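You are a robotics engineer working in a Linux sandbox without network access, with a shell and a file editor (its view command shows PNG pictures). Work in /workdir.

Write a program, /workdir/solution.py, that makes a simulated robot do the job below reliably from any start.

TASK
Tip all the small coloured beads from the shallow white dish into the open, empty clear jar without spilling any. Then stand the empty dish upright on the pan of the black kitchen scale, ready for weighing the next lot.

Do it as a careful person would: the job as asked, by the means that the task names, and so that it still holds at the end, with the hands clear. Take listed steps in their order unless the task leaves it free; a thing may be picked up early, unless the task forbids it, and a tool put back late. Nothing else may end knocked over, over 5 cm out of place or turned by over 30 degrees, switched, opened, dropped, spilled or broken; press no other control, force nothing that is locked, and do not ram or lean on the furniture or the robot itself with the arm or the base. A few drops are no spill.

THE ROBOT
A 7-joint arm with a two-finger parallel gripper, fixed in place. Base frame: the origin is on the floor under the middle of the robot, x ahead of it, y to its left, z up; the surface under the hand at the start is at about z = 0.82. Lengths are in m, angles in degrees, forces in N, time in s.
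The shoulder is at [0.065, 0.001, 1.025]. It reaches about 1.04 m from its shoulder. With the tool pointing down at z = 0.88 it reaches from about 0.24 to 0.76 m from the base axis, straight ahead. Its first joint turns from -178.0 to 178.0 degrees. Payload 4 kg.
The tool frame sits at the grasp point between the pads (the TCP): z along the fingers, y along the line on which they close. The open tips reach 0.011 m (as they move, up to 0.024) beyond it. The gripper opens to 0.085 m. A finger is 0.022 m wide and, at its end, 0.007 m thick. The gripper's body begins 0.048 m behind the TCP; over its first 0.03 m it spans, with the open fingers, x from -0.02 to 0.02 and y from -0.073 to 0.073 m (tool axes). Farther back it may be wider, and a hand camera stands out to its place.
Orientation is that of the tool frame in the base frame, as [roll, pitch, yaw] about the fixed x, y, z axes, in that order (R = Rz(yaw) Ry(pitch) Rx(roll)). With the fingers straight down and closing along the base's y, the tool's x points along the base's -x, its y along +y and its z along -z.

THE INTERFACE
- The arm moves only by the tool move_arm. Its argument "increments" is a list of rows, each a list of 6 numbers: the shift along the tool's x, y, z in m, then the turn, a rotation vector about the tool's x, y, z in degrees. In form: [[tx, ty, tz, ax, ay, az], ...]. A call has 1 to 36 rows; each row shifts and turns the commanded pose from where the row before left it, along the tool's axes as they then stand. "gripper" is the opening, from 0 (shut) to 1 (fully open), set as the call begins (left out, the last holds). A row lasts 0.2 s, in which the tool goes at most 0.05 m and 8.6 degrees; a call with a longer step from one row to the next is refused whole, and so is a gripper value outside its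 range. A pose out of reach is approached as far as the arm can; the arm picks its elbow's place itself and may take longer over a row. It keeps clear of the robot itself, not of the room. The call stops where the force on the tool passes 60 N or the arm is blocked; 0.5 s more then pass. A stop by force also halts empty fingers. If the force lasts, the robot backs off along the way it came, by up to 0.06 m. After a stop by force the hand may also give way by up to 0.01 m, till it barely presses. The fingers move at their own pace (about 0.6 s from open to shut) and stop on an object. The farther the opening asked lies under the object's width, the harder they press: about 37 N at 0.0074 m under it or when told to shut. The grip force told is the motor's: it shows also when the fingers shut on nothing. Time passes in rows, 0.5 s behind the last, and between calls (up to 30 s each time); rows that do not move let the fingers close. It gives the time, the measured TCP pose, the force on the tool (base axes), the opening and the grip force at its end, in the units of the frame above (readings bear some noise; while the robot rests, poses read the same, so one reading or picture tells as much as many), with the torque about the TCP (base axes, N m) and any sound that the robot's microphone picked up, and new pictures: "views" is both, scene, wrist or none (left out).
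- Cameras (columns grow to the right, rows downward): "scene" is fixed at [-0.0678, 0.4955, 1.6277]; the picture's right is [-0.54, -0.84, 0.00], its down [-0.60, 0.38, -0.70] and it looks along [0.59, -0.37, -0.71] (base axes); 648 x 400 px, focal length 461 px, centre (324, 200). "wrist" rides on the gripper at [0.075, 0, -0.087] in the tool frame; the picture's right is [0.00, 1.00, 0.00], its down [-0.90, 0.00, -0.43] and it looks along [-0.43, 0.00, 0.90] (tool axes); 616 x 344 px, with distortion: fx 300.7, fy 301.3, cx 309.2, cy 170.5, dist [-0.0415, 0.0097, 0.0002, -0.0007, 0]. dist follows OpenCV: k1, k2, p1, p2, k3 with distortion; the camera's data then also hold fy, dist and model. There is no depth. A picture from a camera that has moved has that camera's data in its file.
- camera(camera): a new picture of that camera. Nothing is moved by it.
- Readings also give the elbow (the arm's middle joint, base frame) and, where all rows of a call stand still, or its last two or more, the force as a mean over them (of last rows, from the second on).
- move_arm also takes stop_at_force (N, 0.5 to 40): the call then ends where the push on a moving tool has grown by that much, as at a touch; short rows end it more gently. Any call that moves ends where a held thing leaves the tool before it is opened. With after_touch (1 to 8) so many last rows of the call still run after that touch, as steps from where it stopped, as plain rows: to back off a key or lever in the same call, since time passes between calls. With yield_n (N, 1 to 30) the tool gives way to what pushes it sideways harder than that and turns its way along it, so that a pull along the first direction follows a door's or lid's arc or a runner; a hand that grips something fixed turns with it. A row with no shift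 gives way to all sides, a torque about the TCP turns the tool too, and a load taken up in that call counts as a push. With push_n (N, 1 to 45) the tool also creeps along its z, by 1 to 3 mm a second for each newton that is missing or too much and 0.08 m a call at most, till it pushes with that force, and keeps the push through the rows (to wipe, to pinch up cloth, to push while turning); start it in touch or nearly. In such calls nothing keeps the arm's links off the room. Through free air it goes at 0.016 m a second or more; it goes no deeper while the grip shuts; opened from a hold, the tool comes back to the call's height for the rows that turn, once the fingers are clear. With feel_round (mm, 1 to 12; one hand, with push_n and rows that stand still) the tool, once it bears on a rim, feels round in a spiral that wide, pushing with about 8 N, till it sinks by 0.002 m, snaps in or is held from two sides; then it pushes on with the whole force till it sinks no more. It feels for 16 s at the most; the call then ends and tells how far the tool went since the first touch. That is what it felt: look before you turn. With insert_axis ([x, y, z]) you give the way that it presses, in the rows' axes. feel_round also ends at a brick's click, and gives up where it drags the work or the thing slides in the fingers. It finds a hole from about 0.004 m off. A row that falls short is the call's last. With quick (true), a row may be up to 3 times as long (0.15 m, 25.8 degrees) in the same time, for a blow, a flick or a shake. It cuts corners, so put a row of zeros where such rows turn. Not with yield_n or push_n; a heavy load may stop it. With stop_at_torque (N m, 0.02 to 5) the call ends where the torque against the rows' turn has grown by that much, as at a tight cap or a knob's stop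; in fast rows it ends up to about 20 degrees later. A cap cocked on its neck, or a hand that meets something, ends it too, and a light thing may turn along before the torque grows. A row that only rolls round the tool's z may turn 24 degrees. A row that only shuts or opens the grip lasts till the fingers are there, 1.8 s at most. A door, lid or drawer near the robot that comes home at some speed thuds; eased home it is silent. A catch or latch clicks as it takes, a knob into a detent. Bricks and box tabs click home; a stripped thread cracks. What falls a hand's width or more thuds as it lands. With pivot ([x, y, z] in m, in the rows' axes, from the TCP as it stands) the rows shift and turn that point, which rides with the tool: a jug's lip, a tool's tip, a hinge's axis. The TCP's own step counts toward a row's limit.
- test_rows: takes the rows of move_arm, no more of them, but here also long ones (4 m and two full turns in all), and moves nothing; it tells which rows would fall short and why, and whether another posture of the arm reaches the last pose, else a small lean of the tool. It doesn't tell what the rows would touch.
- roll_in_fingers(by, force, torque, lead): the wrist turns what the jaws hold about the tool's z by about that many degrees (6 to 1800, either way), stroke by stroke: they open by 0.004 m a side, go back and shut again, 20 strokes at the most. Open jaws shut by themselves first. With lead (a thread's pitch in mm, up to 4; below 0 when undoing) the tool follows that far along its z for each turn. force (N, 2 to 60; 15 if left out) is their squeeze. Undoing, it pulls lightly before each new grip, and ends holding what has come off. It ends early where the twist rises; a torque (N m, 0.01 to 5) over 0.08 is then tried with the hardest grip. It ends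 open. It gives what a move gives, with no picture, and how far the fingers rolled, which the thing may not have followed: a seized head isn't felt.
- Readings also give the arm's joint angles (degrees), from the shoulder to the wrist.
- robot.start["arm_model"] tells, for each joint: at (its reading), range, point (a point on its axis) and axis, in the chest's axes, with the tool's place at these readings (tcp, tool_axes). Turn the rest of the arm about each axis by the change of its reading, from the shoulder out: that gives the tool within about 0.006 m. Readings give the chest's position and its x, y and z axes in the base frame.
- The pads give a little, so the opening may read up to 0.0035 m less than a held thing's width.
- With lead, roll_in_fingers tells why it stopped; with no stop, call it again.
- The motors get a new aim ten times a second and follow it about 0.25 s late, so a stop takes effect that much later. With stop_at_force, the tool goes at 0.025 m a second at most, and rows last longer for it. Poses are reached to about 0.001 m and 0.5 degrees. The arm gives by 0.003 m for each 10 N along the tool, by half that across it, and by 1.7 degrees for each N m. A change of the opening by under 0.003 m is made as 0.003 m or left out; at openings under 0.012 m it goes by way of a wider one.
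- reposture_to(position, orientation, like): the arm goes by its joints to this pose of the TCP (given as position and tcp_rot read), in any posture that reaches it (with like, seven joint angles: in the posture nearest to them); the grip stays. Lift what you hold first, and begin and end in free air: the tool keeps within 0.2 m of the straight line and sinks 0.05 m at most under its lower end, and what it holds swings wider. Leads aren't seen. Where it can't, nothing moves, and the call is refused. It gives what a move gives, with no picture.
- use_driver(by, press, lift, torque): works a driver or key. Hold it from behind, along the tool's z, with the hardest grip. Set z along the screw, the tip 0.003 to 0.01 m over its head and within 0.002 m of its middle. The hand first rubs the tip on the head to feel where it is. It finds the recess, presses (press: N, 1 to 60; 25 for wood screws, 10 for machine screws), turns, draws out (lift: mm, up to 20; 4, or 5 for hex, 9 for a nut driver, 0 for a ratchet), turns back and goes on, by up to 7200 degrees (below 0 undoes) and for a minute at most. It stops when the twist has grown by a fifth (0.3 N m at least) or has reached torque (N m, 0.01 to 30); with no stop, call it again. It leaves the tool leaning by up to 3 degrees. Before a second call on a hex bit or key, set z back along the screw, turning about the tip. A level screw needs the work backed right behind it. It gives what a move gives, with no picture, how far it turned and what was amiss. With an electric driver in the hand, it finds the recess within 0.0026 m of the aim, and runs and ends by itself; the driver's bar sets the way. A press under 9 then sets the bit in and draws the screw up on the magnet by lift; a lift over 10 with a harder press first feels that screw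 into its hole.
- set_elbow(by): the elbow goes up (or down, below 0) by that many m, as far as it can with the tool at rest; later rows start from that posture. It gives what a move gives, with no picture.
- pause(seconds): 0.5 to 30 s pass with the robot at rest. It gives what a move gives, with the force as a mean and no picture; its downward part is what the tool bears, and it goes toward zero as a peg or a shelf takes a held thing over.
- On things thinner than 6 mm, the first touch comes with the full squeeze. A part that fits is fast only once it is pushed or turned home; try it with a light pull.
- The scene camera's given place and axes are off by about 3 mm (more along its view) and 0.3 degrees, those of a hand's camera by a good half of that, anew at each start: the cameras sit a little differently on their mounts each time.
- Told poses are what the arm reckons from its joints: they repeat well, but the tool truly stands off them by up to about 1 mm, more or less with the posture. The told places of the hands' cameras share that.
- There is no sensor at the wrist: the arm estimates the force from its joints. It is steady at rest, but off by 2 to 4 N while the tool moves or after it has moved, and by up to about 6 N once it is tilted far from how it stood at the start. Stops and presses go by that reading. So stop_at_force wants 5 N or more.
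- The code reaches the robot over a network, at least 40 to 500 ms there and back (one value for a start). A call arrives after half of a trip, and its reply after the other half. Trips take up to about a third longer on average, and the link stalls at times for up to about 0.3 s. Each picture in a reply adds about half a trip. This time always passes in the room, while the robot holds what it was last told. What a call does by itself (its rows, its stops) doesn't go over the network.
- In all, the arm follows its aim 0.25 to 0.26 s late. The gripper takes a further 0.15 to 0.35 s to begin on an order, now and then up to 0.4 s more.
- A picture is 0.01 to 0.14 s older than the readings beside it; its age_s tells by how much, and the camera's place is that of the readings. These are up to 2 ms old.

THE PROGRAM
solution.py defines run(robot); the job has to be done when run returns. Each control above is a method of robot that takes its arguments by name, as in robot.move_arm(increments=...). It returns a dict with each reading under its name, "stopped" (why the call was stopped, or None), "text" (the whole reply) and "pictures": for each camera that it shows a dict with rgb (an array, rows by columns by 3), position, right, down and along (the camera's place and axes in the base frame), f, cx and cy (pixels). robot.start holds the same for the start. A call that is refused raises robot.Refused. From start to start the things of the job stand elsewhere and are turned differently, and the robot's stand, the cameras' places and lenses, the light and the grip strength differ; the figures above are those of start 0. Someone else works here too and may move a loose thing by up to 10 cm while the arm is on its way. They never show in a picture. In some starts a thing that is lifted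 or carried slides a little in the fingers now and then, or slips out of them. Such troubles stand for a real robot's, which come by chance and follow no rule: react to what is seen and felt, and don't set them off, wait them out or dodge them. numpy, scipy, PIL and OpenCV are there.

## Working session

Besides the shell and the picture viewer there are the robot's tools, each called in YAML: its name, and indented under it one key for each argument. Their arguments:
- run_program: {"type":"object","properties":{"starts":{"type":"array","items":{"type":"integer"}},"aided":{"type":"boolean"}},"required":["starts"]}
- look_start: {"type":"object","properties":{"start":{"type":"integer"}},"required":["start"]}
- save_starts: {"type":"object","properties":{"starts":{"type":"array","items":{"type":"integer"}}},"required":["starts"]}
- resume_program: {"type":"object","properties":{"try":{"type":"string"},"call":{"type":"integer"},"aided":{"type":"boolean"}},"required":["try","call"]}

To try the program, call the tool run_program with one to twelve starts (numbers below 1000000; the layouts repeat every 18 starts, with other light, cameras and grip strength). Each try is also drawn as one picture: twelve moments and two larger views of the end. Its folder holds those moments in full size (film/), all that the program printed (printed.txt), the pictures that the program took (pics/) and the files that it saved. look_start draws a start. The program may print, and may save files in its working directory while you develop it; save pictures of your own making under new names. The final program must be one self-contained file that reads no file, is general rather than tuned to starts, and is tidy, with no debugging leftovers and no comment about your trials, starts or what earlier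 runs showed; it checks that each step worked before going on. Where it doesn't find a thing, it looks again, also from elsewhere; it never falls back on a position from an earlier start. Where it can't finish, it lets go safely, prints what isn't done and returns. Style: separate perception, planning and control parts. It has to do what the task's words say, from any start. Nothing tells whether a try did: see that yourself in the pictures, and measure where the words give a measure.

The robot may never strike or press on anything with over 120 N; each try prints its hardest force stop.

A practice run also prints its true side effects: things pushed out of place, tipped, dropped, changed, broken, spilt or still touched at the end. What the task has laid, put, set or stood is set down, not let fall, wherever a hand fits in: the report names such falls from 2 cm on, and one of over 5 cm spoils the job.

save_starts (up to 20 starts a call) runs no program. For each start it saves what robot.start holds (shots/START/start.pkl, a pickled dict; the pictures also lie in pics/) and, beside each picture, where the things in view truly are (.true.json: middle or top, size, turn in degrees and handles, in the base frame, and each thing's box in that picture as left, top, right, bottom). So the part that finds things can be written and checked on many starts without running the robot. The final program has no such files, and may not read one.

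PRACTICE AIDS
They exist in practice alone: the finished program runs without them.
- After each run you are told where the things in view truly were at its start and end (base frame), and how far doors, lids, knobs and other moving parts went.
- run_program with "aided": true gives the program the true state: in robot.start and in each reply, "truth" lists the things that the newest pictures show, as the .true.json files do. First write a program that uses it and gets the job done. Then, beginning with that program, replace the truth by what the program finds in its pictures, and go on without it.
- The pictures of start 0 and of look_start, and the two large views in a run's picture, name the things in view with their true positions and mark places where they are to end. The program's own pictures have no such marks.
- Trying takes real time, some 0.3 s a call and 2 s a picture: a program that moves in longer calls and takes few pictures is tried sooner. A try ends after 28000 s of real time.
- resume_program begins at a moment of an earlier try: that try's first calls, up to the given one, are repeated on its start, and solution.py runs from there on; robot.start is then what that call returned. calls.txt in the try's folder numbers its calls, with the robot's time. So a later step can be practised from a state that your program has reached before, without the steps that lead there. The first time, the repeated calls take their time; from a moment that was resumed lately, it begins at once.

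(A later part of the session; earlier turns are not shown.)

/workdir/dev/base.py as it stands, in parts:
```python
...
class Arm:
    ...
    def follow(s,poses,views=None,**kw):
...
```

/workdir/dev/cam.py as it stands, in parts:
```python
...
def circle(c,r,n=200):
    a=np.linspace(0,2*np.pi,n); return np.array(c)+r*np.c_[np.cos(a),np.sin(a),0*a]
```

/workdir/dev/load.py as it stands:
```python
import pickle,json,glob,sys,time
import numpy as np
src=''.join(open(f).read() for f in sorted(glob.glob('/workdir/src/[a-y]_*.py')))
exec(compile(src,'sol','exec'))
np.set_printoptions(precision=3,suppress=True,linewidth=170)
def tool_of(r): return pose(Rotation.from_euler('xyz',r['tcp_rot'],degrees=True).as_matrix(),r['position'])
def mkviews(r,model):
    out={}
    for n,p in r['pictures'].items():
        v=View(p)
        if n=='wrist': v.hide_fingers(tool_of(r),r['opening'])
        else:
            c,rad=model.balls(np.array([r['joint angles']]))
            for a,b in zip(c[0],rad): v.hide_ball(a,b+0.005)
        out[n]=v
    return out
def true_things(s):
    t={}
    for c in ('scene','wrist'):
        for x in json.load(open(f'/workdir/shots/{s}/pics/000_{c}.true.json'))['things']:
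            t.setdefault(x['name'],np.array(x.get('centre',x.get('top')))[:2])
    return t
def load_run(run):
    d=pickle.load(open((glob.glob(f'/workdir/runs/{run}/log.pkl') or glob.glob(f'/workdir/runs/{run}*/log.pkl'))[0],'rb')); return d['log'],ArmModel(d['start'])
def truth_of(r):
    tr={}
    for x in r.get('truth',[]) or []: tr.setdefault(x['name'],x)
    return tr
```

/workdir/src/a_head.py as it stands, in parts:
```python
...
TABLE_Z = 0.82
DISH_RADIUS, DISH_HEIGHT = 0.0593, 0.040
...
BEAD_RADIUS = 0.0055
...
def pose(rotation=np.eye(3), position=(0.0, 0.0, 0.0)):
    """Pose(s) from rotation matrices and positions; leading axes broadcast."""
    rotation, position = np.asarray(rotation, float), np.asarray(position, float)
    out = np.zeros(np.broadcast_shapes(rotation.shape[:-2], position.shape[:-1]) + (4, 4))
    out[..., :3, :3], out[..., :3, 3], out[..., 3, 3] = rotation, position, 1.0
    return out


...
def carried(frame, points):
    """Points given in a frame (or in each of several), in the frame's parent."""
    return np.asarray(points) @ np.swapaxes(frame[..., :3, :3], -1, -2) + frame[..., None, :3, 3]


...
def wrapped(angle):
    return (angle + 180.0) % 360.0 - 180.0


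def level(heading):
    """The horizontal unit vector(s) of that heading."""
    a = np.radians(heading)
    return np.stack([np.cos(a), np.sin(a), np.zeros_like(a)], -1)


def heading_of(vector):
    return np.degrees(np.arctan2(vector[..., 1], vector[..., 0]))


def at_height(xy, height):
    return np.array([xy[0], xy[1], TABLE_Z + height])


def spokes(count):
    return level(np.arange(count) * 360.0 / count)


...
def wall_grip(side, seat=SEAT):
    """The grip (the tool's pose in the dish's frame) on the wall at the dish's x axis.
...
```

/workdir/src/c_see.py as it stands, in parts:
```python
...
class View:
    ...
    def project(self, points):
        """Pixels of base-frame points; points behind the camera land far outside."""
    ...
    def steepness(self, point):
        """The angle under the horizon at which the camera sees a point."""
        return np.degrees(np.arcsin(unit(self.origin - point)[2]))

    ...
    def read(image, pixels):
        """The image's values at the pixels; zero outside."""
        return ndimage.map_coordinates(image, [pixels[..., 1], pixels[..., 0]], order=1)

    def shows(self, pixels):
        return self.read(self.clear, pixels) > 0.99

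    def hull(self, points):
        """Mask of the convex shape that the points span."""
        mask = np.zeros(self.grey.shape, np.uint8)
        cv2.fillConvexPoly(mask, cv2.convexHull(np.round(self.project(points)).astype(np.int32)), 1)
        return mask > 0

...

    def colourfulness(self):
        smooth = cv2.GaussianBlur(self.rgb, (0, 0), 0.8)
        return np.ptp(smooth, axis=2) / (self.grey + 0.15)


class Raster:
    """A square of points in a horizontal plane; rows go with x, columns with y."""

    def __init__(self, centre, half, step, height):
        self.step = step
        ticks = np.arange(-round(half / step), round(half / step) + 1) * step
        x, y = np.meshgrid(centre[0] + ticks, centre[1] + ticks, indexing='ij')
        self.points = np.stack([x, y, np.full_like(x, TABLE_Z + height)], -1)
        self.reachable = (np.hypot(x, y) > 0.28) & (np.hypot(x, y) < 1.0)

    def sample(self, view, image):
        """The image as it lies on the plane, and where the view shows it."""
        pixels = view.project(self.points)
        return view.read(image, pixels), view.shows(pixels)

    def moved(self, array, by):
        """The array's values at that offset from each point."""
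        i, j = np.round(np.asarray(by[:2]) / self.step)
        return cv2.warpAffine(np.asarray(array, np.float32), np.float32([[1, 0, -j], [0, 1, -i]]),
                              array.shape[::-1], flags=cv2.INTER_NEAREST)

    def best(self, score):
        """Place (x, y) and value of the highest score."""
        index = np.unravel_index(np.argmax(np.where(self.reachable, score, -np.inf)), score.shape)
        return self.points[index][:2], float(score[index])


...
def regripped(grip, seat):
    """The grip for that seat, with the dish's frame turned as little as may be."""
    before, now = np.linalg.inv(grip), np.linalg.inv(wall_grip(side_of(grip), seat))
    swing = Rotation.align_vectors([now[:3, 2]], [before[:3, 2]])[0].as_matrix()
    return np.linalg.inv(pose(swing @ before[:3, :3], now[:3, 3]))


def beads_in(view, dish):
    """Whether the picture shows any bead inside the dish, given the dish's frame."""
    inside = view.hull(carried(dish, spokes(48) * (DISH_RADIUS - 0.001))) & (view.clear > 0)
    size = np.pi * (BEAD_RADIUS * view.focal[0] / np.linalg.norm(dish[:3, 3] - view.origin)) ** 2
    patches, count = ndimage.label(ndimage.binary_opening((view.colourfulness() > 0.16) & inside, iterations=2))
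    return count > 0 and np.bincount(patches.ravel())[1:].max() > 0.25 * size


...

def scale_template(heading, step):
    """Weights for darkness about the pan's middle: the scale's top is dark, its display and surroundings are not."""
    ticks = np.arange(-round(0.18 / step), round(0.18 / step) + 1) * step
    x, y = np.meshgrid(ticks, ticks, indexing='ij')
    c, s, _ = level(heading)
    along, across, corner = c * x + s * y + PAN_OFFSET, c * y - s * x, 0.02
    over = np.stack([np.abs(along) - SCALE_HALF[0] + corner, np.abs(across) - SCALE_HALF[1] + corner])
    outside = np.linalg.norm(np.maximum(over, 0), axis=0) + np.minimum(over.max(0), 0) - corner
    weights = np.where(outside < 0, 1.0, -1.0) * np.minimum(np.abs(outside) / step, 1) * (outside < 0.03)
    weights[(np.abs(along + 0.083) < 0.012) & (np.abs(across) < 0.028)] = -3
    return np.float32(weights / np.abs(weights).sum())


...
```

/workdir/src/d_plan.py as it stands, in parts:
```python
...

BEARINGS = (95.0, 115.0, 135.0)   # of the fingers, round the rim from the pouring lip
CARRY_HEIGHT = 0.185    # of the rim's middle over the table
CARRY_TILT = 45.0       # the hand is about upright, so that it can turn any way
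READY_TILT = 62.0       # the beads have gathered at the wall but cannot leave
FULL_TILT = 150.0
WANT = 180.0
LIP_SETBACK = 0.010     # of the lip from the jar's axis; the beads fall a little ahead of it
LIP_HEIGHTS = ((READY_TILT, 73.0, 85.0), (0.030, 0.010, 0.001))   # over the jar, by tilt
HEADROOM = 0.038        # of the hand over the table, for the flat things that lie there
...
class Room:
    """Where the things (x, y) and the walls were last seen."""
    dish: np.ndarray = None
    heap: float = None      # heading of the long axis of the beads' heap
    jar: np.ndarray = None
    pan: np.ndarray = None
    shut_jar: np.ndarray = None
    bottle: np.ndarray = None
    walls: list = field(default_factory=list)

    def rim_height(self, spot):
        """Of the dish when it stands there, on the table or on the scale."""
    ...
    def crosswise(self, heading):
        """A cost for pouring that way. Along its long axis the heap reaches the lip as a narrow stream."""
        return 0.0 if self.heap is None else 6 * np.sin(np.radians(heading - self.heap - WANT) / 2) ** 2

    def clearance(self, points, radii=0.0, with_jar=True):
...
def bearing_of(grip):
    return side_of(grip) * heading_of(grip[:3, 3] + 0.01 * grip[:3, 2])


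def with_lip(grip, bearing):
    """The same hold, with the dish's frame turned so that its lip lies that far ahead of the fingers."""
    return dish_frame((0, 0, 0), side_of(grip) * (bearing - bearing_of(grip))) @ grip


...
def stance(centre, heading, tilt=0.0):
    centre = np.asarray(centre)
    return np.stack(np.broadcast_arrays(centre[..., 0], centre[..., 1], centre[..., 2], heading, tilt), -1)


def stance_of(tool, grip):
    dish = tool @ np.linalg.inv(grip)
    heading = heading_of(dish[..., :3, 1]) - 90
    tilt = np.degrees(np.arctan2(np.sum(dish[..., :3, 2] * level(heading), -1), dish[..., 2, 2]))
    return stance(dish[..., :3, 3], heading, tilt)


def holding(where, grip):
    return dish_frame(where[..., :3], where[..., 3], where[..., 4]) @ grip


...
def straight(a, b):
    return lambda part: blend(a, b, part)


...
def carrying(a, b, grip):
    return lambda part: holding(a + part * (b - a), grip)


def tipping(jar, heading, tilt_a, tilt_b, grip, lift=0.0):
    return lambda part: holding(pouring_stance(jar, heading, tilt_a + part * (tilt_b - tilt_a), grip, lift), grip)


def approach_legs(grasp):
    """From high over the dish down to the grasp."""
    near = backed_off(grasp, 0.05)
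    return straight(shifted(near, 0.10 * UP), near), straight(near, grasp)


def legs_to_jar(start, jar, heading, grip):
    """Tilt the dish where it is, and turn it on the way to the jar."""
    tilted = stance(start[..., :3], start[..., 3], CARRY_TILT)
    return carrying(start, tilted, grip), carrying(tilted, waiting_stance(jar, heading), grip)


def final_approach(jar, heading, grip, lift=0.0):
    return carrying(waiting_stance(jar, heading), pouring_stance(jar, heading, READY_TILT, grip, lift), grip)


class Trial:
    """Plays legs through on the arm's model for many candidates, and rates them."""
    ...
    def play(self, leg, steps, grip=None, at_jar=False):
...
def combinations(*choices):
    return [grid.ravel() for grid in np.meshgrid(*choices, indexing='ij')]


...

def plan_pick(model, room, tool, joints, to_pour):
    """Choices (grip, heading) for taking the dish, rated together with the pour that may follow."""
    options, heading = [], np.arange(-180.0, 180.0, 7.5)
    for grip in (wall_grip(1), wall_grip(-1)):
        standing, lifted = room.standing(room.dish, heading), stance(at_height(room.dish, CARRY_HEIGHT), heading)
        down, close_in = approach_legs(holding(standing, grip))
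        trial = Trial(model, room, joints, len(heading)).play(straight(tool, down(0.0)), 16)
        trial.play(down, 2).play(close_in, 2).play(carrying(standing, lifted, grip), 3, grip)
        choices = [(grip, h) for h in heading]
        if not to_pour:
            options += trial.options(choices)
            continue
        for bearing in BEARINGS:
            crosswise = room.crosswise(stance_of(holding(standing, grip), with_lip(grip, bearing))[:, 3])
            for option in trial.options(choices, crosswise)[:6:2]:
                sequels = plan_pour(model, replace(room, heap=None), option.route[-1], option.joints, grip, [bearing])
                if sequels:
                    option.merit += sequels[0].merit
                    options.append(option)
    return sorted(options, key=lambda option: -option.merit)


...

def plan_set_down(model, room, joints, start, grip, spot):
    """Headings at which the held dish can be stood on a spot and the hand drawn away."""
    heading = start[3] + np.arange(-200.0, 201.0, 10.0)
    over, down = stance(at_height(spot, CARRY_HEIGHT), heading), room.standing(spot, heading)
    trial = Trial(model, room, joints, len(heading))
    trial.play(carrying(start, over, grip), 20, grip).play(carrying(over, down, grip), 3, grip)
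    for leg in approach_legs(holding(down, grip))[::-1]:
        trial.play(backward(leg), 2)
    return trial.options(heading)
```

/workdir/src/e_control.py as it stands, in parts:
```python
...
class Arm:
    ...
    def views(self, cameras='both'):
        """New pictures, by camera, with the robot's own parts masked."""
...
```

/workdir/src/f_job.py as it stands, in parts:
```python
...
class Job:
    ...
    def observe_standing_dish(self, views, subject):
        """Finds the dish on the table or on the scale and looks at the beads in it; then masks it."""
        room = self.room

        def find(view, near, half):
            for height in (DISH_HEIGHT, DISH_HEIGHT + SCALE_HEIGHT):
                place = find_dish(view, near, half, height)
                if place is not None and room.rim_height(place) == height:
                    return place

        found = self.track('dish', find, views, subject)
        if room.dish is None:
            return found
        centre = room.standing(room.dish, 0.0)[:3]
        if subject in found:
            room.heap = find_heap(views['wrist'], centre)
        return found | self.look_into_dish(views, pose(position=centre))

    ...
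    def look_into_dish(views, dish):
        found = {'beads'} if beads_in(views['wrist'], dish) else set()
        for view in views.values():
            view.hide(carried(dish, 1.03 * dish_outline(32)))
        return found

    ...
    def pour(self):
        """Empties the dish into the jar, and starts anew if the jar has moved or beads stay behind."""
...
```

```bash
cd /workdir && cat > dev/dem.py <<'EOF'
import numpy as np, sys, cv2
# discs sliding on a surface of revolution; coordinates: azimuthal-equidistant map (u,v), x toward the lip
S=np.array([0,0.014,0.024,0.035,0.048,0.0575,0.0585,0.064]); B=np.radians([0,0,14,30,56,68,88,88])
s_=np.linspace(0,0.08,801); b_=np.interp(s_,S,B); r_=np.cumsum(np.cos(b_))*1e-4; z_=np.cumsum(np.sin(b_))*1e-4
SEND=0.0635; D=0.0108
H=np.array([(1037,83),(1053,90),(1068,103),(1031,100),(1050,106),(1030,118),(1047,124),(1066,126),(1043,147),(1062,143),(1049,165)],float)
H=np.c_[120-H[:,1],1040-H[:,0]]*0.0006; H-=H.mean(0)*0.5
ax=np.linalg.eigh(np.cov(H.T))[1][:,1]; ax*=np.sign(ax[0]); a0=np.arctan2(ax[1],ax[0])
def geo(u):
    s=np.hypot(u[...,0],u[...,1])+1e-9; e=u/s[...,None]; k=np.minimum((s*1e4).astype(int),800); b=b_[k]; r=np.interp(s,s_,r_)
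    P=np.concatenate([e*r[...,None],np.interp(s,s_,z_)[...,None]],-1)
    t=np.concatenate([e*np.cos(b)[...,None],np.sin(b)[...,None]],-1); w=np.stack([-e[...,1],e[...,0],0*s],-1)
    return s,e,r,P,t,w,np.cross(t,w)
class Sim:
    def __init__(m,ang,rng,mu=0.4,mub=0.4):
        a=np.radians(ang)[:,None]-a0; c,s=np.cos(a),np.sin(a)
        m.u=np.stack([c*H[:,0]-s*H[:,1],s*H[:,0]+c*H[:,1]],-1)+rng.normal(0,0.0003,(len(ang),11,2))
        m.v=np.zeros((len(ang),11,3)); m.out=np.zeros((len(ang),11),bool); m.y=np.zeros((len(ang),11)); m.mu=mu*(1+0.08*rng.standard_normal((len(ang),11))); m.mub=mub
        m.run(lambda t:0,0.05,damp=True)
    def run(m,tilt,T,roll=0.0,damp=False,dt=7e-4):
        for i in range(int(T/dt)):
            th=np.radians(tilt(i*dt))+np.zeros(len(m.u)); ro=np.radians(roll)+0*th; g=9.81*np.stack([np.sin(th)*np.cos(ro),np.sin(th)*np.sin(ro),-np.cos(th)],-1)[:,None]
            s,e,r,P,t,w,n=geo(m.u); P=P+m.out[...,None]*np.arange(1,12)[:,None]
            d=P[:,:,None]-P[:,None]; L=np.sqrt((d*d).sum(-1))+np.eye(11); I,A,Bb=np.nonzero(L<D); nn=d[I,A,Bb]/L[I,A,Bb,None]
            dv=m.v[I,A]-m.v[I,Bb]; vn=(dv*nn).sum(-1); fn=np.maximum(1.5e5*(D-L[I,A,Bb])-250*vn,0); vt=dv-vn[:,None]*nn; sp=np.linalg.norm(vt,axis=1)+1e-9
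            f=fn[:,None]*nn-vt*(np.minimum(m.mub*fn,300*sp)/sp)[:,None]; a=np.zeros_like(m.v); np.add.at(a,(I,A),f); a+=g
            N=np.maximum(-(a*n).sum(-1),0); v=m.v+dt*a; v-=(v*n).sum(-1,keepdims=True)*n; sp=np.linalg.norm(v,axis=-1)+1e-12
            v*=(np.maximum(sp-m.mu*N*dt,0)/sp*~m.out)[...,None]; m.v=v*(0.8 if damp else 1)
            vs,vw=(v*t).sum(-1),(v*w).sum(-1); m.u+=dt*(e*vs[...,None]+w[...,:2]*(vw*s/np.maximum(r,1e-4))[...,None])
            new=(s>SEND)&~m.out; c,sn=np.cos(ro)[:,None],np.sin(ro)[:,None]
            m.y[new]=((c*P[...,1]-sn*P[...,0])+0.035*(c*v[...,1]-sn*v[...,0]))[new]; m.out|=new
            if i>60 and i%20==0 and np.abs(m.v).max()<1e-3 and np.all(tilt(i*dt)==tilt(T)): break
    def burst(m,*tilts,**k):
        for a in tilts: m.run(lambda t:a,1.0,**k); m.v*=0
    def ramp(m,a,b,rate): m.run(lambda t:min(a+rate*t,b),(b-a)/rate+0.8); m.v*=0
    def width(m): y=geo(m.u)[3][...,1]*~m.out; return np.abs(y).max(1)*1000
    def draw(m,idx):
        ims=[]
        for k in idx:
            im=np.full((110,120,3),200,np.uint8); cv2.circle(im,(60,115),int(0.0635/0.0006),(255,0,0),1)
            for j,p in enumerate(m.u[k]):
                if not m.out[k,j]: cv2.circle(im,(int(60-p[1]/0.0006),int(115-p[0]/0.0006)),9,[(160,120,230),(220,120,160),(150,200,110),(90,190,210),(170,170,170),(220,120,160),(150,200,110),(160,120,230),(90,190,210),(170,170,170),(220,120,160)][j],-1)
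            ims.append(im)
        return np.hstack(ims)
if __name__=='__main__':
    ang=np.array([-40,-25,-15,-8,-3,3,8,14,20,27,40,60,90,180.]); rows=[]
    m=Sim(ang,np.random.default_rng(0)); rows.append(m.draw(range(len(ang))))
    m.ramp(20,45,25); rows.append(m.draw(range(len(ang))))
    for a in (62,82,102,122): m.burst(a); rows.append(m.draw(range(len(ang)))); print(a,m.out.sum(1),m.width().round())
    print(np.abs(m.y).max(1).round(3)*1000)
    cv2.imwrite('/workdir/m.png',np.vstack(rows[:-1]))
EOF
time python dev/dem.py
```

```text
62 [0 0 0 0 0 0 0 0 0 0 0 0 0 0] [18. 18. 17. 18. 19. 18. 15. 12. 14. 15. 21. 21. 22. 19.]
82 [0 0 0 0 0 2 3 3 1 2 0 0 0 1] [19. 18. 17. 19. 19. 17. 17. 14. 15. 17. 22. 21. 22. 20.]
102 [11 11 11 11 11 11 11 11 11 11 11 11 11 11] [0. 0. 0. 0. 0. 0. 0. 0. 0. 0. 0. 0. 0. 0.]
122 [11 11 11 11 11 11 11 11 11 11 11 11 11 11] [0. 0. 0. 0. 0. 0. 0. 0. 0. 0. 0. 0. 0. 0.]
[18. 19. 17. 18. 17. 16. 16. 15. 15. 15. 19. 18. 20. 18.]
real	0m1.762s
user	0m1.644s
sys	0m0.059s
```

View /workdir/m.png

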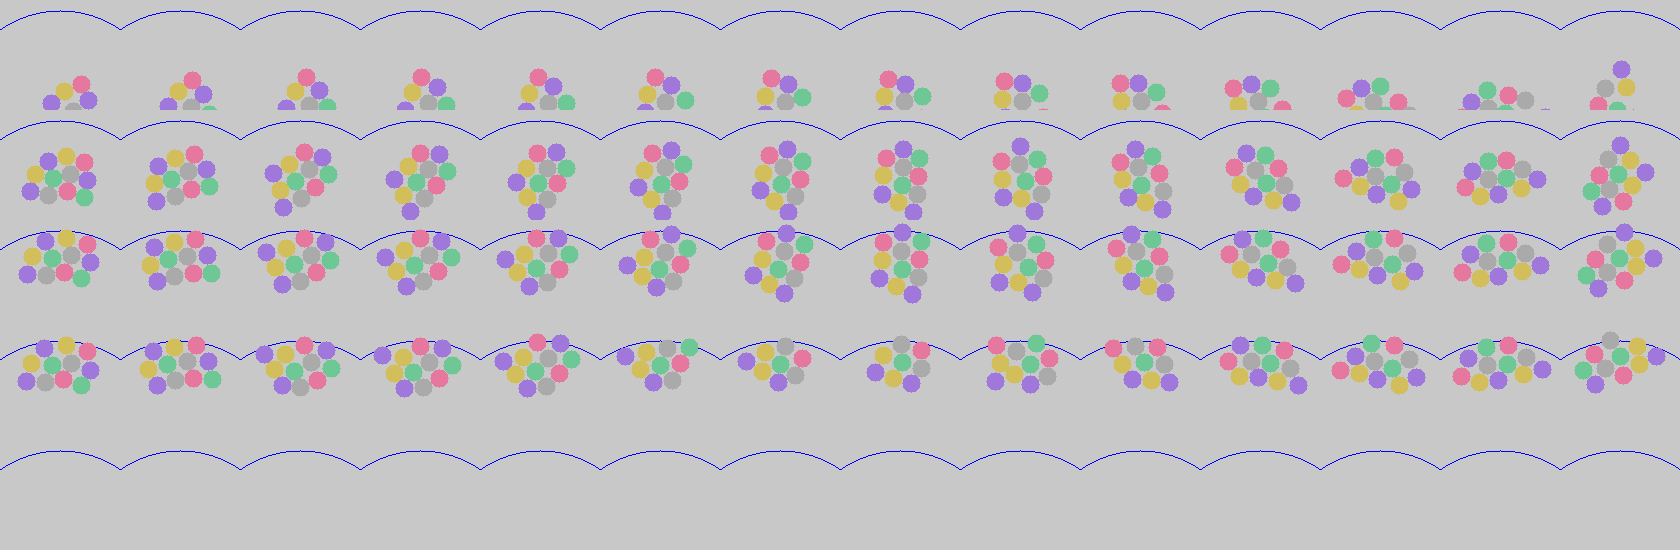

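```bash
cd /workdir && cat > dev/dem2.py <<'EOF'
import sys; sys.path.insert(0,'/workdir/dev'); import dem; from dem import *
ang=np.tile([-8,0,8,16,24,40.],5)
for mu,top in ((0.5,88),(0.5,100),(0.6,88),(0.6,100),(0.7,88)):
    dem.b_=np.interp(s_,S,np.radians([0,0,14,30,56,68,top,top])); dem.r_=np.cumsum(np.cos(dem.b_))*1e-4; dem.z_=np.cumsum(np.sin(dem.b_))*1e-4
    res=[]
    for seq in ((60,80,101),(65,85,105),(54,74,94,114)):
        m=Sim(ang,np.random.default_rng(0),mu=mu,mub=0.5); m.ramp(20,45,25); o=[]
        for a in seq: m.burst(a); o.append('%d:%.1f/%.0f'%(a,m.out.sum(1).mean(),1000*(geo(m.u)[0]*~m.out).max(1).mean()))
        res.append(' '.join(o))
    print(mu,top,' | '.join(res))
EOF
time python dev/dem2.py
```

```text
0.5 88 60:0.0/54 80:0.0/61 101:9.6/37 | 65:0.0/59 85:0.3/61 105:11.0/0 | 54:0.0/47 74:0.0/61 94:3.5/62 114:11.0/0
0.5 100 60:0.0/54 80:0.0/59 101:2.3/62 | 65:0.0/58 85:0.0/60 105:4.4/62 | 54:0.0/47 74:0.0/60 94:0.5/61 114:10.5/21
0.6 88 60:0.0/51 80:0.0/59 101:4.8/62 | 65:0.0/56 85:0.0/60 105:8.8/43 | 54:0.0/45 74:0.0/59 94:0.8/61 114:11.0/0
0.6 100 60:0.0/51 80:0.0/59 101:0.5/61 | 65:0.0/56 85:0.0/59 105:1.3/62 | 54:0.0/45 74:0.0/58 94:0.0/60 114:5.9/58
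0.7 88 60:0.0/48 80:0.0/57 101:1.2/62 | 65:0.0/53 85:0.0/58 105:3.7/62 | 54:0.0/42 74:0.0/56 94:0.0/61 114:10.7/15
real	0m42.974s
user	0m41.077s
sys	0m0.105s
```

```bash
cd /workdir && sed -i 's/mu=0.4,mub=0.4/mu=0.6,mub=0.5/; s/56,68,88,88/56,68,90,90/' dev/dem.py && cat > dev/dem3.py <<'EOF'
import sys; sys.path.insert(0,'/workdir/dev'); import dem; from dem import *
A=np.array([-60,-30,-15,0,10,20,30,45,90,150,180,210.]); n=12; ang=np.repeat(A,n)
def A_(m): m.burst(60,80,100,120)
def B_(m): m.burst(60,80,94,97,100,103,106,110,114,120)
def C_(m): m.burst(54,74,94,114,134)
def D_(m): m.burst(60,80,100,80,60,40,20); m.ramp(20,45,25); m.burst(60,80,100,120)
def E_(m): m.burst(65); m.ramp(85,125,40)
def F_(m): m.ramp(45,125,25)
def G_(m): m.burst(60,80,97,57,37); m.burst(60,80,99,59,39); m.burst(60,80,102,122)
def H_(m): m.burst(65,85,105,125)
def I_(m): m.burst(60,80,100); m.burst(85,roll=25);m.burst(85,roll=-25); m.burst(85,105,125)
print('   ',A)
for name in sys.argv[1:]:
    m=Sim(ang,np.random.default_rng(0)); m.ramp(20,45,25); globals()[name+'_'](m)
    y=np.abs(m.y).max(1).reshape(len(A),n)*1000
    print(name,'mean',y.mean(1).round(1),'all %.1f'%y.mean(),'left',(~m.out).sum(),'\n   max',y.max(1).round(1),'>20: %.2f'%(y>20).mean(),flush=True)
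EOF
(python dev/dem3.py A B C D E > /tmp/a.txt &  python dev/dem3.py F G H I > /tmp/b.txt; wait); cat /tmp/a.txt /tmp/b.txt
```

```text
    [-60. -30. -15.   0.  10.  20.  30.  45.  90. 150. 180. 210.]
A mean [20.5 19.  18.9 18.1 17.1 14.  17.4 21.7 22.4 17.9 22.5 16.8] all 18.9 left 0 
   max [22.7 22.7 20.7 20.3 18.5 16.3 19.9 23.8 23.8 19.4 23.9 19.2] >20: 0.35
B mean [19.5 17.9 19.  19.  16.7 14.9 17.3 20.2 21.6 17.8 22.4 16.6] all 18.6 left 131 
   max [21.6 21.  20.5 21.6 18.8 18.6 22.1 23.9 22.2 19.  23.5 20.4] >20: 0.31
C mean [20.4 19.1 19.1 18.9 17.3 15.1 17.7 21.1 22.5 18.  22.7 16.7] all 19.0 left 0 
   max [22.5 23.2 20.3 21.6 19.4 18.2 20.8 23.4 23.8 19.1 24.  19.6] >20: 0.36
D mean [19.3 18.6 19.1 19.  16.5 14.2 17.  20.9 22.2 17.5 21.5 17.4] all 18.6 left 12 
   max [20.8 23.1 20.9 20.4 18.8 16.9 21.6 22.7 22.7 18.7 23.9 19. ] >20: 0.28
E mean [19.9 19.  18.7 18.1 17.3 14.  17.1 20.6 22.4 17.5 22.2 16.4] all 18.6 left 0 
   max [22.1 24.4 20.7 20.9 18.3 16.7 19.7 23.4 23.4 18.9 24.1 18.5] >20: 0.27
    [-60. -30. -15.   0.  10.  20.  30.  45.  90. 150. 180. 210.]
F mean [19.6 17.4 19.3 18.7 17.3 15.7 17.7 19.5 21.6 17.5 22.1 16.1] all 18.6 left 2 
   max [21.8 22.1 20.6 20.8 19.4 18.9 21.9 22.4 23.2 18.7 23.6 18.3] >20: 0.26
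G mean [20.1 18.7 19.  18.8 16.5 14.2 17.9 21.5 22.1 17.7 22.4 16.8] all 18.8 left 0 
   max [22.4 23.1 21.  21.4 17.9 17.6 21.3 23.7 23.5 18.8 23.9 19.9] >20: 0.37
H mean [20.1 17.9 18.8 18.2 17.2 14.2 17.7 20.2 22.6 17.9 22.1 16.5] all 18.6 left 0 
   max [21.5 23.3 20.6 21.  18.9 16.4 20.4 23.9 23.9 19.1 24.  17.9] >20: 0.31
I mean [20.5 18.6 18.8 21.9 17.9 13.7 18.8 21.2 22.4 18.5 25.7 18.4] all 19.7 left 0 
   max [22.4 22.5 20.7 34.2 28.3 16.7 28.8 25.1 24.1 24.2 34.7 29.6] >20: 0.40
```

```bash
cd /workdir && cat > dev/dem4.py <<'EOF'
import sys; sys.path.insert(0,'/workdir/dev'); import dem; from dem import *
A=np.r_[np.arange(-10,41,5.),np.arange(175,226,5.)]; n=8; ang=np.repeat(A,n)
print('a0',np.degrees(a0).round(1)); t=np.radians(np.arange(-30,60))+0; w=[np.ptp(H@[-np.sin(x),np.cos(x)]) for x in a0-t]; print('narrowest at',np.degrees(t[np.argmin(w)]),np.round(1000*np.array(w[::5])))
print('   ',A.astype(int))
np.set_printoptions(linewidth=200)
for mu,mub in eval(sys.argv[1]):
    m=Sim(ang,np.random.default_rng(0),mu,mub); m.ramp(20,45,25); m.burst(60,80,100,120)
    y=np.abs(m.y).max(1).reshape(len(A),n)*1000
    print(mu,mub,y.mean(1).round().astype(int))
EOF
(python dev/dem4.py "((0.6,0.5),(0.6,0.9))" > /tmp/a.txt &  python dev/dem4.py "((0.6,0.2),(0.5,0.6))" > /tmp/b.txt; wait); cat /tmp/a.txt; tail -2 /tmp/b.txt
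```

```text
a0 7.2
narrowest at 11.0 [32. 29. 27. 25. 24. 24. 24. 23. 22. 23. 24. 26. 28. 30. 33. 36. 39. 41.]
    [-10  -5   0   5  10  15  20  25  30  35  40 175 180 185 190 195 200 205
 210 215 220 225]
0.6 0.5 [19 20 18 19 18 14 14 15 17 19 21 22 22 19 15 13 13 15 17 18 19 20]
0.6 0.9 [20 20 19 18 17 14 14 15 16 20 22 23 23 20 17 13 13 15 17 19 20 20]
0.6 0.2 [19 19 18 18 17 15 16 17 16 17 18 20 20 18 16 15 14 15 16 17 17 18]
0.5 0.6 [19 19 18 18 16 13 12 14 15 18 19 21 20 18 15 13 13 15 16 17 18 19]
```

```bash
cd /workdir && cat > dev/r14.py <<'EOF'
exec(open('/workdir/dev/load.py').read())
def bead_mask(view, dish):
    inside = view.hull(carried(dish, spokes(48) * (DISH_RADIUS - 0.0015))) & (view.clear > 0)
    colour = np.log(cv2.GaussianBlur(view.rgb, (0, 0), 0.8) + 0.02)
    colour -= colour.mean(2, keepdims=True)
    return np.linalg.norm(colour - np.median(colour[inside], 0), axis=2) * inside
ims=[]
for run in sorted(glob.glob('runs/0[01][2-9]_*')+glob.glob('runs/011*')):
    run=run[5:]
    if run<'009' or run[:3] in('013','014'): continue
    L,M=load_run(run); out=[]
    for i,e in enumerate(L[:5]):
        tr=truth_of(e['reply'])
        if e['grip'] is not None or 'sorting dish' not in tr: continue
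        v=mkviews(e['reply'],M)['wrist']; c=np.array(tr['sorting dish']['centre']); yaw=[x for k,x in tr['sorting dish'].items() if 'turn' in k or 'yaw' in k][0]
        c=at_height(c,DISH_HEIGHT); 
        if not v.shows(v.project(c[None]))[0]: out.append('   -   '); continue
        m=bead_mask(v,pose(position=c)); R=Raster(c,0.04,0.0007,DISH_HEIGHT-0.031); val,sh=R.sample(v,m); pts=R.points[val>0.14][:,:2]; 
        if len(pts)<50: out.append('  none '); continue
        pts-=pts.mean(0); hs=np.arange(180.); q=pts@level(hs+90)[:,:2].T
        w4=(np.abs(q-(q.max(0)+q.min(0))/2)**6).mean(0); wp=np.diff(np.percentile(q,[1,99],axis=0),axis=0)[0]; w2=(q**2).mean(0)
        out.append('%3.0f %3.0f %3.0f n%4d st%2.0f|'%(*[(hs[np.argmin(w)]-yaw)%180 for w in (w2,w4,wp)],len(pts),v.steepness(c)))
        if i==1:
            px=np.float32(v.project(R.points)); im=np.uint8(np.clip(cv2.remap(v.rgb[...,::-1].astype(np.float32),px[...,0],px[...,1],cv2.INTER_CUBIC)*220,0,255))
            ims.append(np.vstack([im,cv2.applyColorMap(np.uint8(np.clip(val/0.28,0,1)*255),cv2.COLORMAP_JET)]))
    print(run.ljust(12),*out)
cv2.imwrite('/workdir/m.png',np.hstack(ims[:16]))
EOF
rm m.png; python dev/r14.py
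```

```text
009_start2    96  89  86 n 747 st71|  98 102 106 n1388 st89|  98 102 106 n1489 st66|    -   
009_start3    97 101  99 n1236 st80|  96 101 105 n1504 st89|  96 101 100 n1630 st66|    -   
009_start4    73  74  70 n 468 st66|  97 101 104 n1467 st89|  97 102 100 n1482 st66|    -   
009_start5      -     96 101 103 n1505 st90|  96 101 106 n1607 st65|    -   
009_start6    97 102 106 n1064 st78|  97 102 101 n1397 st89|  97 102 105 n1487 st66|    -   
009_start7    90  92  90 n 559 st63|  97 101 100 n1386 st90|  97 101 106 n1483 st65|    -   
011_start1    97  99 104 n 977 st60|  97 101  99 n1439 st90|  97 101 102 n1282 st65|    -   
011_start11   99 100 102 n1020 st72|  97 102 107 n1415 st90|  98 103 107 n1447 st65|    -   
011_start13     -     97 101 107 n1326 st89|  97 101 106 n1450 st65|    -   
011_start6    98 102 105 n1080 st78|  97 102 106 n1396 st89|  98 102 105 n1482 st65|    -   
011_start8    99 101 107 n1118 st63|  98 102 103 n1479 st89|  99 101 103 n1438 st65|    -   
011_start9    98 100 104 n 926 st69|  97 101  98 n1394 st89|  97 101  98 n1213 st65|    -   
012_start0    99 103 105 n1056 st68|  97 101 106 n1481 st90|  97 101 102 n1522 st65|    -   
012_start1    97  99 100 n 950 st60|  97 101 105 n1446 st90|  97 100 106 n1480 st66|    -   
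012_start11   99 104 103 n1010 st72|  97 101 102 n1440 st89|  98 100 102 n1478 st66|    -   
012_start13     -     98 102 106 n1358 st89|  97  99 103 n1426 st66|    -   
012_start5      -     96 101 102 n1493 st90|  97 101 103 n1625 st65|    -   
012_start6    98 102 103 n1055 st78|  97 102 107 n1385 st89|  97  99 105 n1480 st66|    -   
```

View /workdir/m.png

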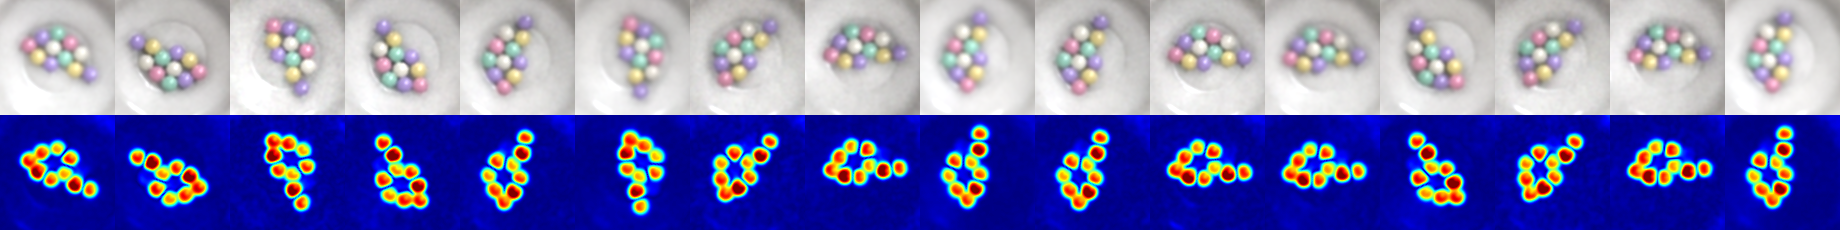

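```bash
cd /workdir && cat > /tmp/a.py <<'EOF'
exec(open('/workdir/dev/load.py').read())
for s in (0,1,6,11,13,5):
    L,M=load_run(f'012_start{s}'); yaw=[x for k,x in truth_of(L[1]['reply'])['sorting dish'].items() if 'turn' in k or 'yaw' in k][0]
    first=[i for i,e in enumerate(L) if e['by']=='pour'][0]; k=first-1; g=L[first]['grip']; gg=regripped(g,L[k]['seat']); dd=tool_of(L[k]['reply'])@np.linalg.inv(gg)
    print(s,'heap-yaw %.0f'%((L[3]['room']['heap']-yaw)%360),'lip-yaw %.0f'%((heading_of(dd[:3,0])-yaw)%360), 'yaw now',[x for kk,x in truth_of(L[k]['reply'])['sorting dish'].items() if 'turn' in kk or 'yaw' in kk][0]-yaw)
EOF
python /tmp/a.py
```

```text
0 heap-yaw 98 lip-yaw 259 yaw now 0.0
1 heap-yaw 98 lip-yaw 274 yaw now 0.0
6 heap-yaw 98 lip-yaw 262 yaw now 2.0
11 heap-yaw 98 lip-yaw 287 yaw now 1.0
13 heap-yaw 98 lip-yaw 280 yaw now 1.0
5 heap-yaw 97 lip-yaw 251 yaw now 2.0
```

```bash
cd /workdir && cat > dev/r14.py <<'EOF'
exec(open('/workdir/dev/load.py').read())
ims=[]
for run in sorted(glob.glob('runs/009*')+glob.glob('runs/01[12]*')):
    run=run[5:]
    L,M=load_run(run); out=[]
    for i,e in enumerate(L[:5]):
        tr=truth_of(e['reply'])
        if e['grip'] is not None or 'sorting dish' not in tr or i not in (1,2): continue
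        v=mkviews(e['reply'],M)['wrist']; c=np.array(tr['sorting dish']['centre']); yaw=[x for k,x in tr['sorting dish'].items() if 'turn' in k or 'yaw' in k][0]
        c=at_height(c,DISH_HEIGHT)
        R=Raster(c,0.045,0.001,DISH_HEIGHT-0.031); g,sh=R.sample(v,np.log(v.grey+0.02))
        rgb=np.stack([R.sample(v,np.log(v.rgb[...,k]+0.02))[0] for k in range(3)],-1)
        col=rgb-rgb.mean(2,keepdims=True); col=np.linalg.norm(col-np.median(col,(0,1)),axis=2)>0.12
        disc=lambda n: cv2.getStructuringElement(cv2.MORPH_ELLIPSE,(n,n))
        g=np.float32(g); dark=cv2.morphologyEx(cv2.morphologyEx(g,cv2.MORPH_OPEN,disc(5)),cv2.MORPH_BLACKHAT,disc(11))
        m=(col|(dark>0.06))&(ndimage.distance_transform_edt(~col)<14)
        m=cv2.morphologyEx(cv2.morphologyEx(np.uint8(m),cv2.MORPH_CLOSE,disc(9)),cv2.MORPH_OPEN,disc(5))>0
        pts=R.points[m][:,:2]
        pts-=pts.mean(0); hs=np.arange(180.); q=pts@level(hs+90)[:,:2].T
        w4=(np.abs(q-(q.max(0)+q.min(0))/2)**6).mean(0); wp=np.diff(np.percentile(q,[1,99],axis=0),axis=0)[0]; w2=(q**2).mean(0)
        out.append('%3.0f %3.0f %3.0f n%4d st%2.0f|'%(*[(hs[np.argmin(w)]-yaw)%180 for w in (w2,w4,wp)],len(pts),v.steepness(c)))
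        if i==1:
            px=np.float32(v.project(R.points)); im=np.uint8(np.clip(cv2.remap(v.rgb[...,::-1].astype(np.float32),px[...,0],px[...,1],cv2.INTER_CUBIC)*220,0,255))
            ims.append(np.vstack([im,cv2.applyColorMap(np.uint8(np.clip(dark/0.15,0,1)*255),cv2.COLORMAP_JET),im*m[...,None]]))
    print(run.ljust(12),*out)
cv2.imwrite('/workdir/m.png',np.hstack(ims))
EOF
rm m.png; python dev/r14.py
```

```text
009_start2   102 104 106 n1361 st89| 106 107 108 n1537 st66|
009_start3   107 106 108 n1526 st89| 102 102 102 n1659 st66|
009_start4    97 100 103 n1472 st89|  92  89  76 n1408 st66|
009_start5   102 103 108 n1352 st90| 101 101 104 n1536 st65|
009_start6   105 105 106 n1349 st89| 104 105 105 n1563 st66|
009_start7    97  94  86 n1432 st90|  98  98 103 n1515 st65|
011_start1   102 103 105 n1315 st90| 104 104 103 n1431 st65|
011_start11  101 103 102 n1368 st90|  99 102 102 n1226 st65|
011_start13  103 103 105 n1223 st89| 102 103 105 n1397 st65|
011_start6   102 102 102 n1288 st89| 103 103 103 n1467 st65|
011_start8   106 105 108 n1489 st89| 106 105 105 n1573 st65|
011_start9   102 101 107 n1445 st89| 100 102  99 n1381 st65|
012_start0   101 100 102 n1461 st90| 101 100 103 n1508 st65|
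012_start1   104 108 107 n1370 st90| 106 107 107 n1498 st66|
012_start11  101 103 104 n1446 st89| 107 107 109 n1531 st66|
012_start13  102 102 104 n1258 st89| 104 107 107 n1514 st66|
012_start5   105 105 108 n1416 st90| 101 102 103 n1593 st65|
012_start6   103 103 102 n1274 st89| 107 107 105 n1465 st66|
```

View /workdir/m.png

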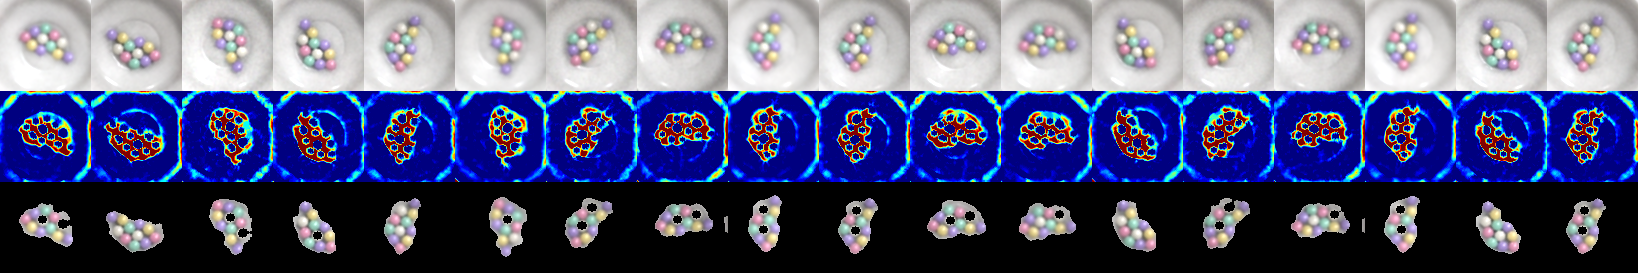

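```bash
cd /workdir && python - <<'EOF'
import re
def sub(path, a, b):
    s=open(path).read(); assert a in s, (path, a); open(path,'w').write(s.replace(a,b))
p='src/c_see.py'; s=open(p).read()
a=s.index('def beads_in'); b=s.index('def scale_template')
s=s[:a]+'''def bead_mask(view, dish):
    """The pixels inside the dish (given by its frame) whose colour is not the dish's."""
    inside = view.hull(carried(dish, spokes(48) * (DISH_RADIUS - 0.0015))) & (view.clear > 0)
    if not inside.any():
        return inside
    colour = np.log(cv2.GaussianBlur(view.rgb, (0, 0), 0.8) + 0.02)
    colour -= colour.mean(2, keepdims=True)
    return (np.linalg.norm(colour - np.median(colour[inside], 0), axis=2) > 0.13) & inside


def beads_in(view, dish):
    """Whether the picture shows any bead inside the dish."""
    size = np.pi * (BEAD_RADIUS * view.focal[0] / np.linalg.norm(dish[:3, 3] - view.origin)) ** 2
    patches, count = ndimage.label(ndimage.binary_opening(bead_mask(view, dish), iterations=2))
    return count > 0 and np.bincount(patches.ravel())[1:].max() > 0.25 * size


def find_heap(view, dish):
    """The heading of the long axis of the heap in the standing dish, toward its blunt end, or None."""
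    raster = Raster(dish[:3, 3], 0.042, 0.0007, dish[2, 3] - TABLE_Z - 0.031)
    points = raster.points[raster.sample(view, np.float32(bead_mask(view, dish)))[0] > 0.5][:, :2]
    if len(points) < 400:
        return None
    points -= points.mean(0)
    axis = np.linalg.eigh(np.cov(points.T))[1][:, 1]
    return heading_of(-axis if np.sum((points @ axis) ** 3) > 0 else axis)


'''+s[b:]
a=s.index('\n    def colourfulness'); b=s.index('\n\nclass Raster')
s=s[:a]+s[b:]
open(p,'w').write(s)
p='src/f_job.py'
sub(p,'''        centre = room.standing(room.dish, 0.0)[:3]
        if subject in found:
            room.heap = find_heap(views['wrist'], centre)
        return found | self.look_into_dish(views, pose(position=centre))''','''        dish = pose(position=room.standing(room.dish, 0.0)[:3])
        if subject in found:
            room.heap = find_heap(views['wrist'], dish)
        return found | self.look_into_dish(views, dish)''')
p='src/d_plan.py'
sub(p,"BEARINGS = (95.0, 115.0, 135.0)   # of the fingers, round the rim from the pouring lip","BEARINGS = np.arange(95.0, 136.0, 2.0)   # of the fingers, round the rim from the pouring lip")
sub(p,"FULL_TILT = 150.0\nWANT = 180.0\n","FULL_TILT = 146.0\n")
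sub(p,"(0.030, 0.010, 0.001)","(0.030, 0.012, 0.005)")
sub(p,"# heading of the long axis of the beads' heap","# heading of the blunt end of the beads' heap")
sub(p,'''        """A cost for pouring that way. Along its long axis the heap reaches the lip as a narrow stream."""
        return 0.0 if self.heap is None else 6 * np.sin(np.radians(heading - self.heap - WANT) / 2) ** 2
''','''        """A cost for pouring that way. Along its axis, and best with its blunt end first, the heap stays narrow."""
        off = 0 * heading if self.heap is None else np.abs(wrapped(heading - self.heap))
        return np.interp(off, (0, 4, 10, 25, 90, 155, 170, 180), (0, 0.1, 1, 3, 4, 3.2, 2, 1.5))
''')
s=open(p).read()
a=s.index('def plan_pick'); b=s.index('def plan_set_down')
s=s[:a]+'''def lip_cost(room, tool, grip, bearing):
    """The cost of pouring the level dish over the lip at that bearing. A lip far from the hand gives it room."""
    return room.crosswise(stance_of(tool, with_lip(grip, bearing))[..., 3]) + (BEARINGS[-1] - bearing) / 150


def plan_pick(model, room, tool, joints, to_pour):
    """Choices (grip, heading) for taking the dish, rated together with the pour that may follow."""
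    options, heading = [], np.arange(-180.0, 180.0, 7.5)
    for grip in (wall_grip(1), wall_grip(-1)):
        standing, lifted = room.standing(room.dish, heading), stance(at_height(room.dish, CARRY_HEIGHT), heading)
        down, close_in = approach_legs(holding(standing, grip))
        trial = Trial(model, room, joints, len(heading)).play(straight(tool, down(0.0)), 16)
        trial.play(down, 2).play(close_in, 2).play(carrying(standing, lifted, grip), 3, grip)
        choices = [(grip, h) for h in heading]
        if not to_pour:
            options += trial.options(choices)
            continue
        least = lip_cost(room, holding(lifted, grip)[:, None], grip, BEARINGS).min(1)
        for option in trial.options(choices, least)[:12]:
            sequels = plan_pour(model, room, option.route[-1], option.joints, grip)
            if sequels:
                option.merit += least[heading == option.choice[1]][0] + sequels[0].merit
                options.append(option)
    return sorted(options, key=lambda option: -option.merit)


def plan_pour(model, room, tool, joints, grip):
    """Choices (grip, starting stance, heading) for the pour. A dish that is tilted already keeps its lip."""
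    bearings = {BEARINGS[np.argmin(lip_cost(room, tool, grip, BEARINGS))], np.mean(BEARINGS)}
    if stance_of(tool, grip)[4] > CARRY_TILT / 2:
        bearings = {bearing_of(grip)}
    bearing, turn = combinations(list(bearings), np.arange(-240.0, 241.0, 10.0))
    cost, grip = lip_cost(room, tool, grip, bearing), with_lip(grip, bearing)
    start = stance_of(tool, grip)
    heading = start[:, 3] + turn
    trial = Trial(model, room, joints, len(heading))
    tilt, turn = legs_to_jar(start, room.jar, heading, grip)
    trial.play(tilt, 5, grip).play(turn, 20, grip).play(final_approach(room.jar, heading, grip), 5, grip)
    trial.play(tipping(room.jar, heading, READY_TILT, FULL_TILT, grip), 16, grip, at_jar=True)
    return trial.options(list(zip(grip, start, heading)), cost)


'''+s[b:]
open(p,'w').write(s)
EOF
cat dev/q1.py
```

```text
exec(open('/workdir/dev/load.py').read())
import os
exec(os.environ.get('SET',''))
oo=Trial.options
def op(self,ch,c=0.):
    r=oo(self,ch,c)
    for o in r:
        k=int(np.argmin(np.abs(self.joints-o.joints).sum(1)+1e-6*self.travel)); o.txt='m%.0f c%.3f h%.3f tr%.0f n%d'%(self.margin[k],self.clearance[k],self.headroom[k],self.travel[k],len(r))
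    return r
Trial.options=op
def room_of(s):
    st=pickle.load(open(f'/workdir/shots/{s}/start.pkl','rb')); M=ArmModel(st); V=mkviews(st,M); T=true_things(s)
    yaw=[x for c in ('scene','wrist') for x in json.load(open(f'/workdir/shots/{s}/pics/000_{c}.true.json'))['things'] if x['name']=='sorting dish'][0]['yaw']
    v=V['scene']; near=(v.origin+v.axes[2]*(TABLE_Z-v.origin[2])/v.axes[2][2])[:2]
    pk=find_shut_jar(v,near,0.6); b=find_bottle(V.values(),near,0.7)
    W=find_table_edges(V.values(),[T['bead jar'],T['sorting dish'],T['kitchen scale pan']]+[x for x in (pk,b) if x is not None])
    return M,Room(T['sorting dish'],yaw+98,np.r_[T['bead jar'],0],T['kitchen scale pan'],pk,b,W)
def plan_all(M,room):
    q=np.array([heading_of(room.dish),0,0,90,0,62,0.]); tool=M.forward(q[None])[0][0]
    t0=time.time(); P=plan_pick(M,room,tool,q,True)
    if not P: return 'none'
    o=P[0]; g,h=o.choice; side=side_of(g)
    p=plan_pour(M,room,o.route[-1],o.joints,g)[0]; g2,s2,h2=p.choice
    ws=waiting_stance(room.jar,h2); q=p.joints[None]
    for x in p.route[::-1][:22]: q=M.track(q,x)
    d=plan_set_down(M,room,q[0],ws,g2,room.pan)
    return ' '.join(map(str,('mis %4.0f side %2d h %4.0f'%(wrapped(s2[3]-room.heap),side,h),o.txt,'| b %.0f h %.0f'%(heading_of(g2[:3,3]),h2),p.txt,'|',d and d[0].txt,'%.1fs'%(time.time()-t0))))
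if __name__=='__main__':
    for s in map(int,sys.argv[1:]): print(s,plan_all(*room_of(s)))
```

```bash
cd /workdir && sed -i 's/yaw+98/yaw+277/' dev/q1.py && (OMP_NUM_THREADS=1 python dev/q1.py 0 1 2 3 4 5 6 7 8 > /tmp/a.txt & OMP_NUM_THREADS=1 python dev/q1.py 9 10 11 12 13 14 15 16 17 > /tmp/b.txt; wait); cat /tmp/a.txt /tmp/b.txt
```

```text
0 mis    0 side  1 h  128 m19 c0.052 h0.040 tr157 n15 | b 101 h -108 m16 c0.041 h0.041 tr265 n25 | m10 c0.034 h0.058 tr280 n11 5.5s
1 mis    1 side  1 h   90 m24 c0.043 h0.040 tr127 n21 | b 139 h -63 m16 c0.041 h0.041 tr183 n14 | m46 c0.048 h0.058 tr68 n16 5.8s
2 mis -176 side -1 h  -30 m7 c0.049 h0.040 tr180 n5 | b -101 h -55 m15 c0.041 h0.041 tr306 n15 | m22 c0.052 h0.058 tr75 n17 3.9s
3 mis    4 side -1 h  -30 m8 c0.062 h0.040 tr171 n8 | b -101 h -65 m15 c0.041 h0.041 tr340 n17 | m31 c0.048 h0.058 tr66 n19 4.2s
4 mis   -0 side  1 h  -60 m5 c0.093 h0.040 tr213 n16 | b 105 h -219 m16 c0.016 h0.036 tr196 n3 | m33 c0.095 h0.058 tr71 n18 5.8s
5 mis   -1 side  1 h  128 m21 c0.022 h0.040 tr150 n15 | b 105 h -102 m21 c0.041 h0.041 tr243 n24 | m22 c0.048 h0.058 tr234 n13 4.9s
6 mis   -1 side  1 h  112 m21 c0.056 h0.040 tr150 n15 | b 141 h -53 m29 c0.038 h0.037 tr188 n20 | m47 c0.079 h0.058 tr65 n19 6.3s
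7 mis   -0 side  1 h  -60 m5 c0.016 h0.040 tr213 n16 | b 121 h -415 m13 c0.041 h0.038 tr309 n9 | m23 c0.048 h0.058 tr62 n17 5.5s
8 mis  179 side -1 h  -30 m21 c0.093 h0.040 tr173 n17 | b -119 h -67 m15 c0.041 h0.041 tr308 n19 | m35 c0.084 h0.058 tr59 n18 6.1s
9 mis -180 side -1 h  -30 m21 c0.083 h0.040 tr156 n21 | b -125 h -81 m14 c0.041 h0.041 tr312 n17 | m33 c0.067 h0.058 tr256 n16 5.7s
10 mis -173 side -1 h  -22 m4 c0.062 h0.040 tr180 n5 | b -101 h -57 m15 c0.041 h0.041 tr323 n13 | m30 c0.048 h0.058 tr245 n18 4.3s
11 mis    2 side  1 h   45 m38 c0.096 h0.040 tr129 n15 | b 141 h -110 m38 c0.032 h0.041 tr150 n20 | m49 c0.056 h0.058 tr71 n14 4.9s
12 mis   -6 side -1 h   30 m38 c0.022 h0.040 tr122 n4 | b -141 h -435 m11 c0.027 h0.041 tr373 n7 | m12 c0.048 h0.058 tr84 n12 2.3s
13 mis   -1 side  1 h   82 m26 c0.036 h0.040 tr130 n12 | b 103 h -85 m15 c0.041 h0.041 tr176 n16 | m21 c0.048 h0.058 tr74 n10 4.7s
14 mis    2 side -1 h  -52 m41 c0.020 h0.040 tr130 n8 | b -101 h -37 m8 c0.041 h0.040 tr297 n13 | m20 c0.048 h0.058 tr83 n16 2.9s
15 mis    1 side  1 h  -90 m5 c0.057 h0.040 tr208 n16 | b 103 h -227 m19 c0.041 h0.041 tr182 n14 | m12 c0.048 h0.058 tr86 n10 4.6s
16 mis -180 side -1 h  -30 m39 c0.058 h0.040 tr130 n21 | b -129 h -457 m12 c0.041 h0.041 tr359 n18 | m18 c0.048 h0.058 tr256 n17 5.8s
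17 mis  179 side -1 h  -45 m14 c0.060 h0.040 tr199 n13 | b -101 h -80 m19 c0.041 h0.041 tr337 n22 | m32 c0.063 h0.058 tr64 n18 6.6s
```

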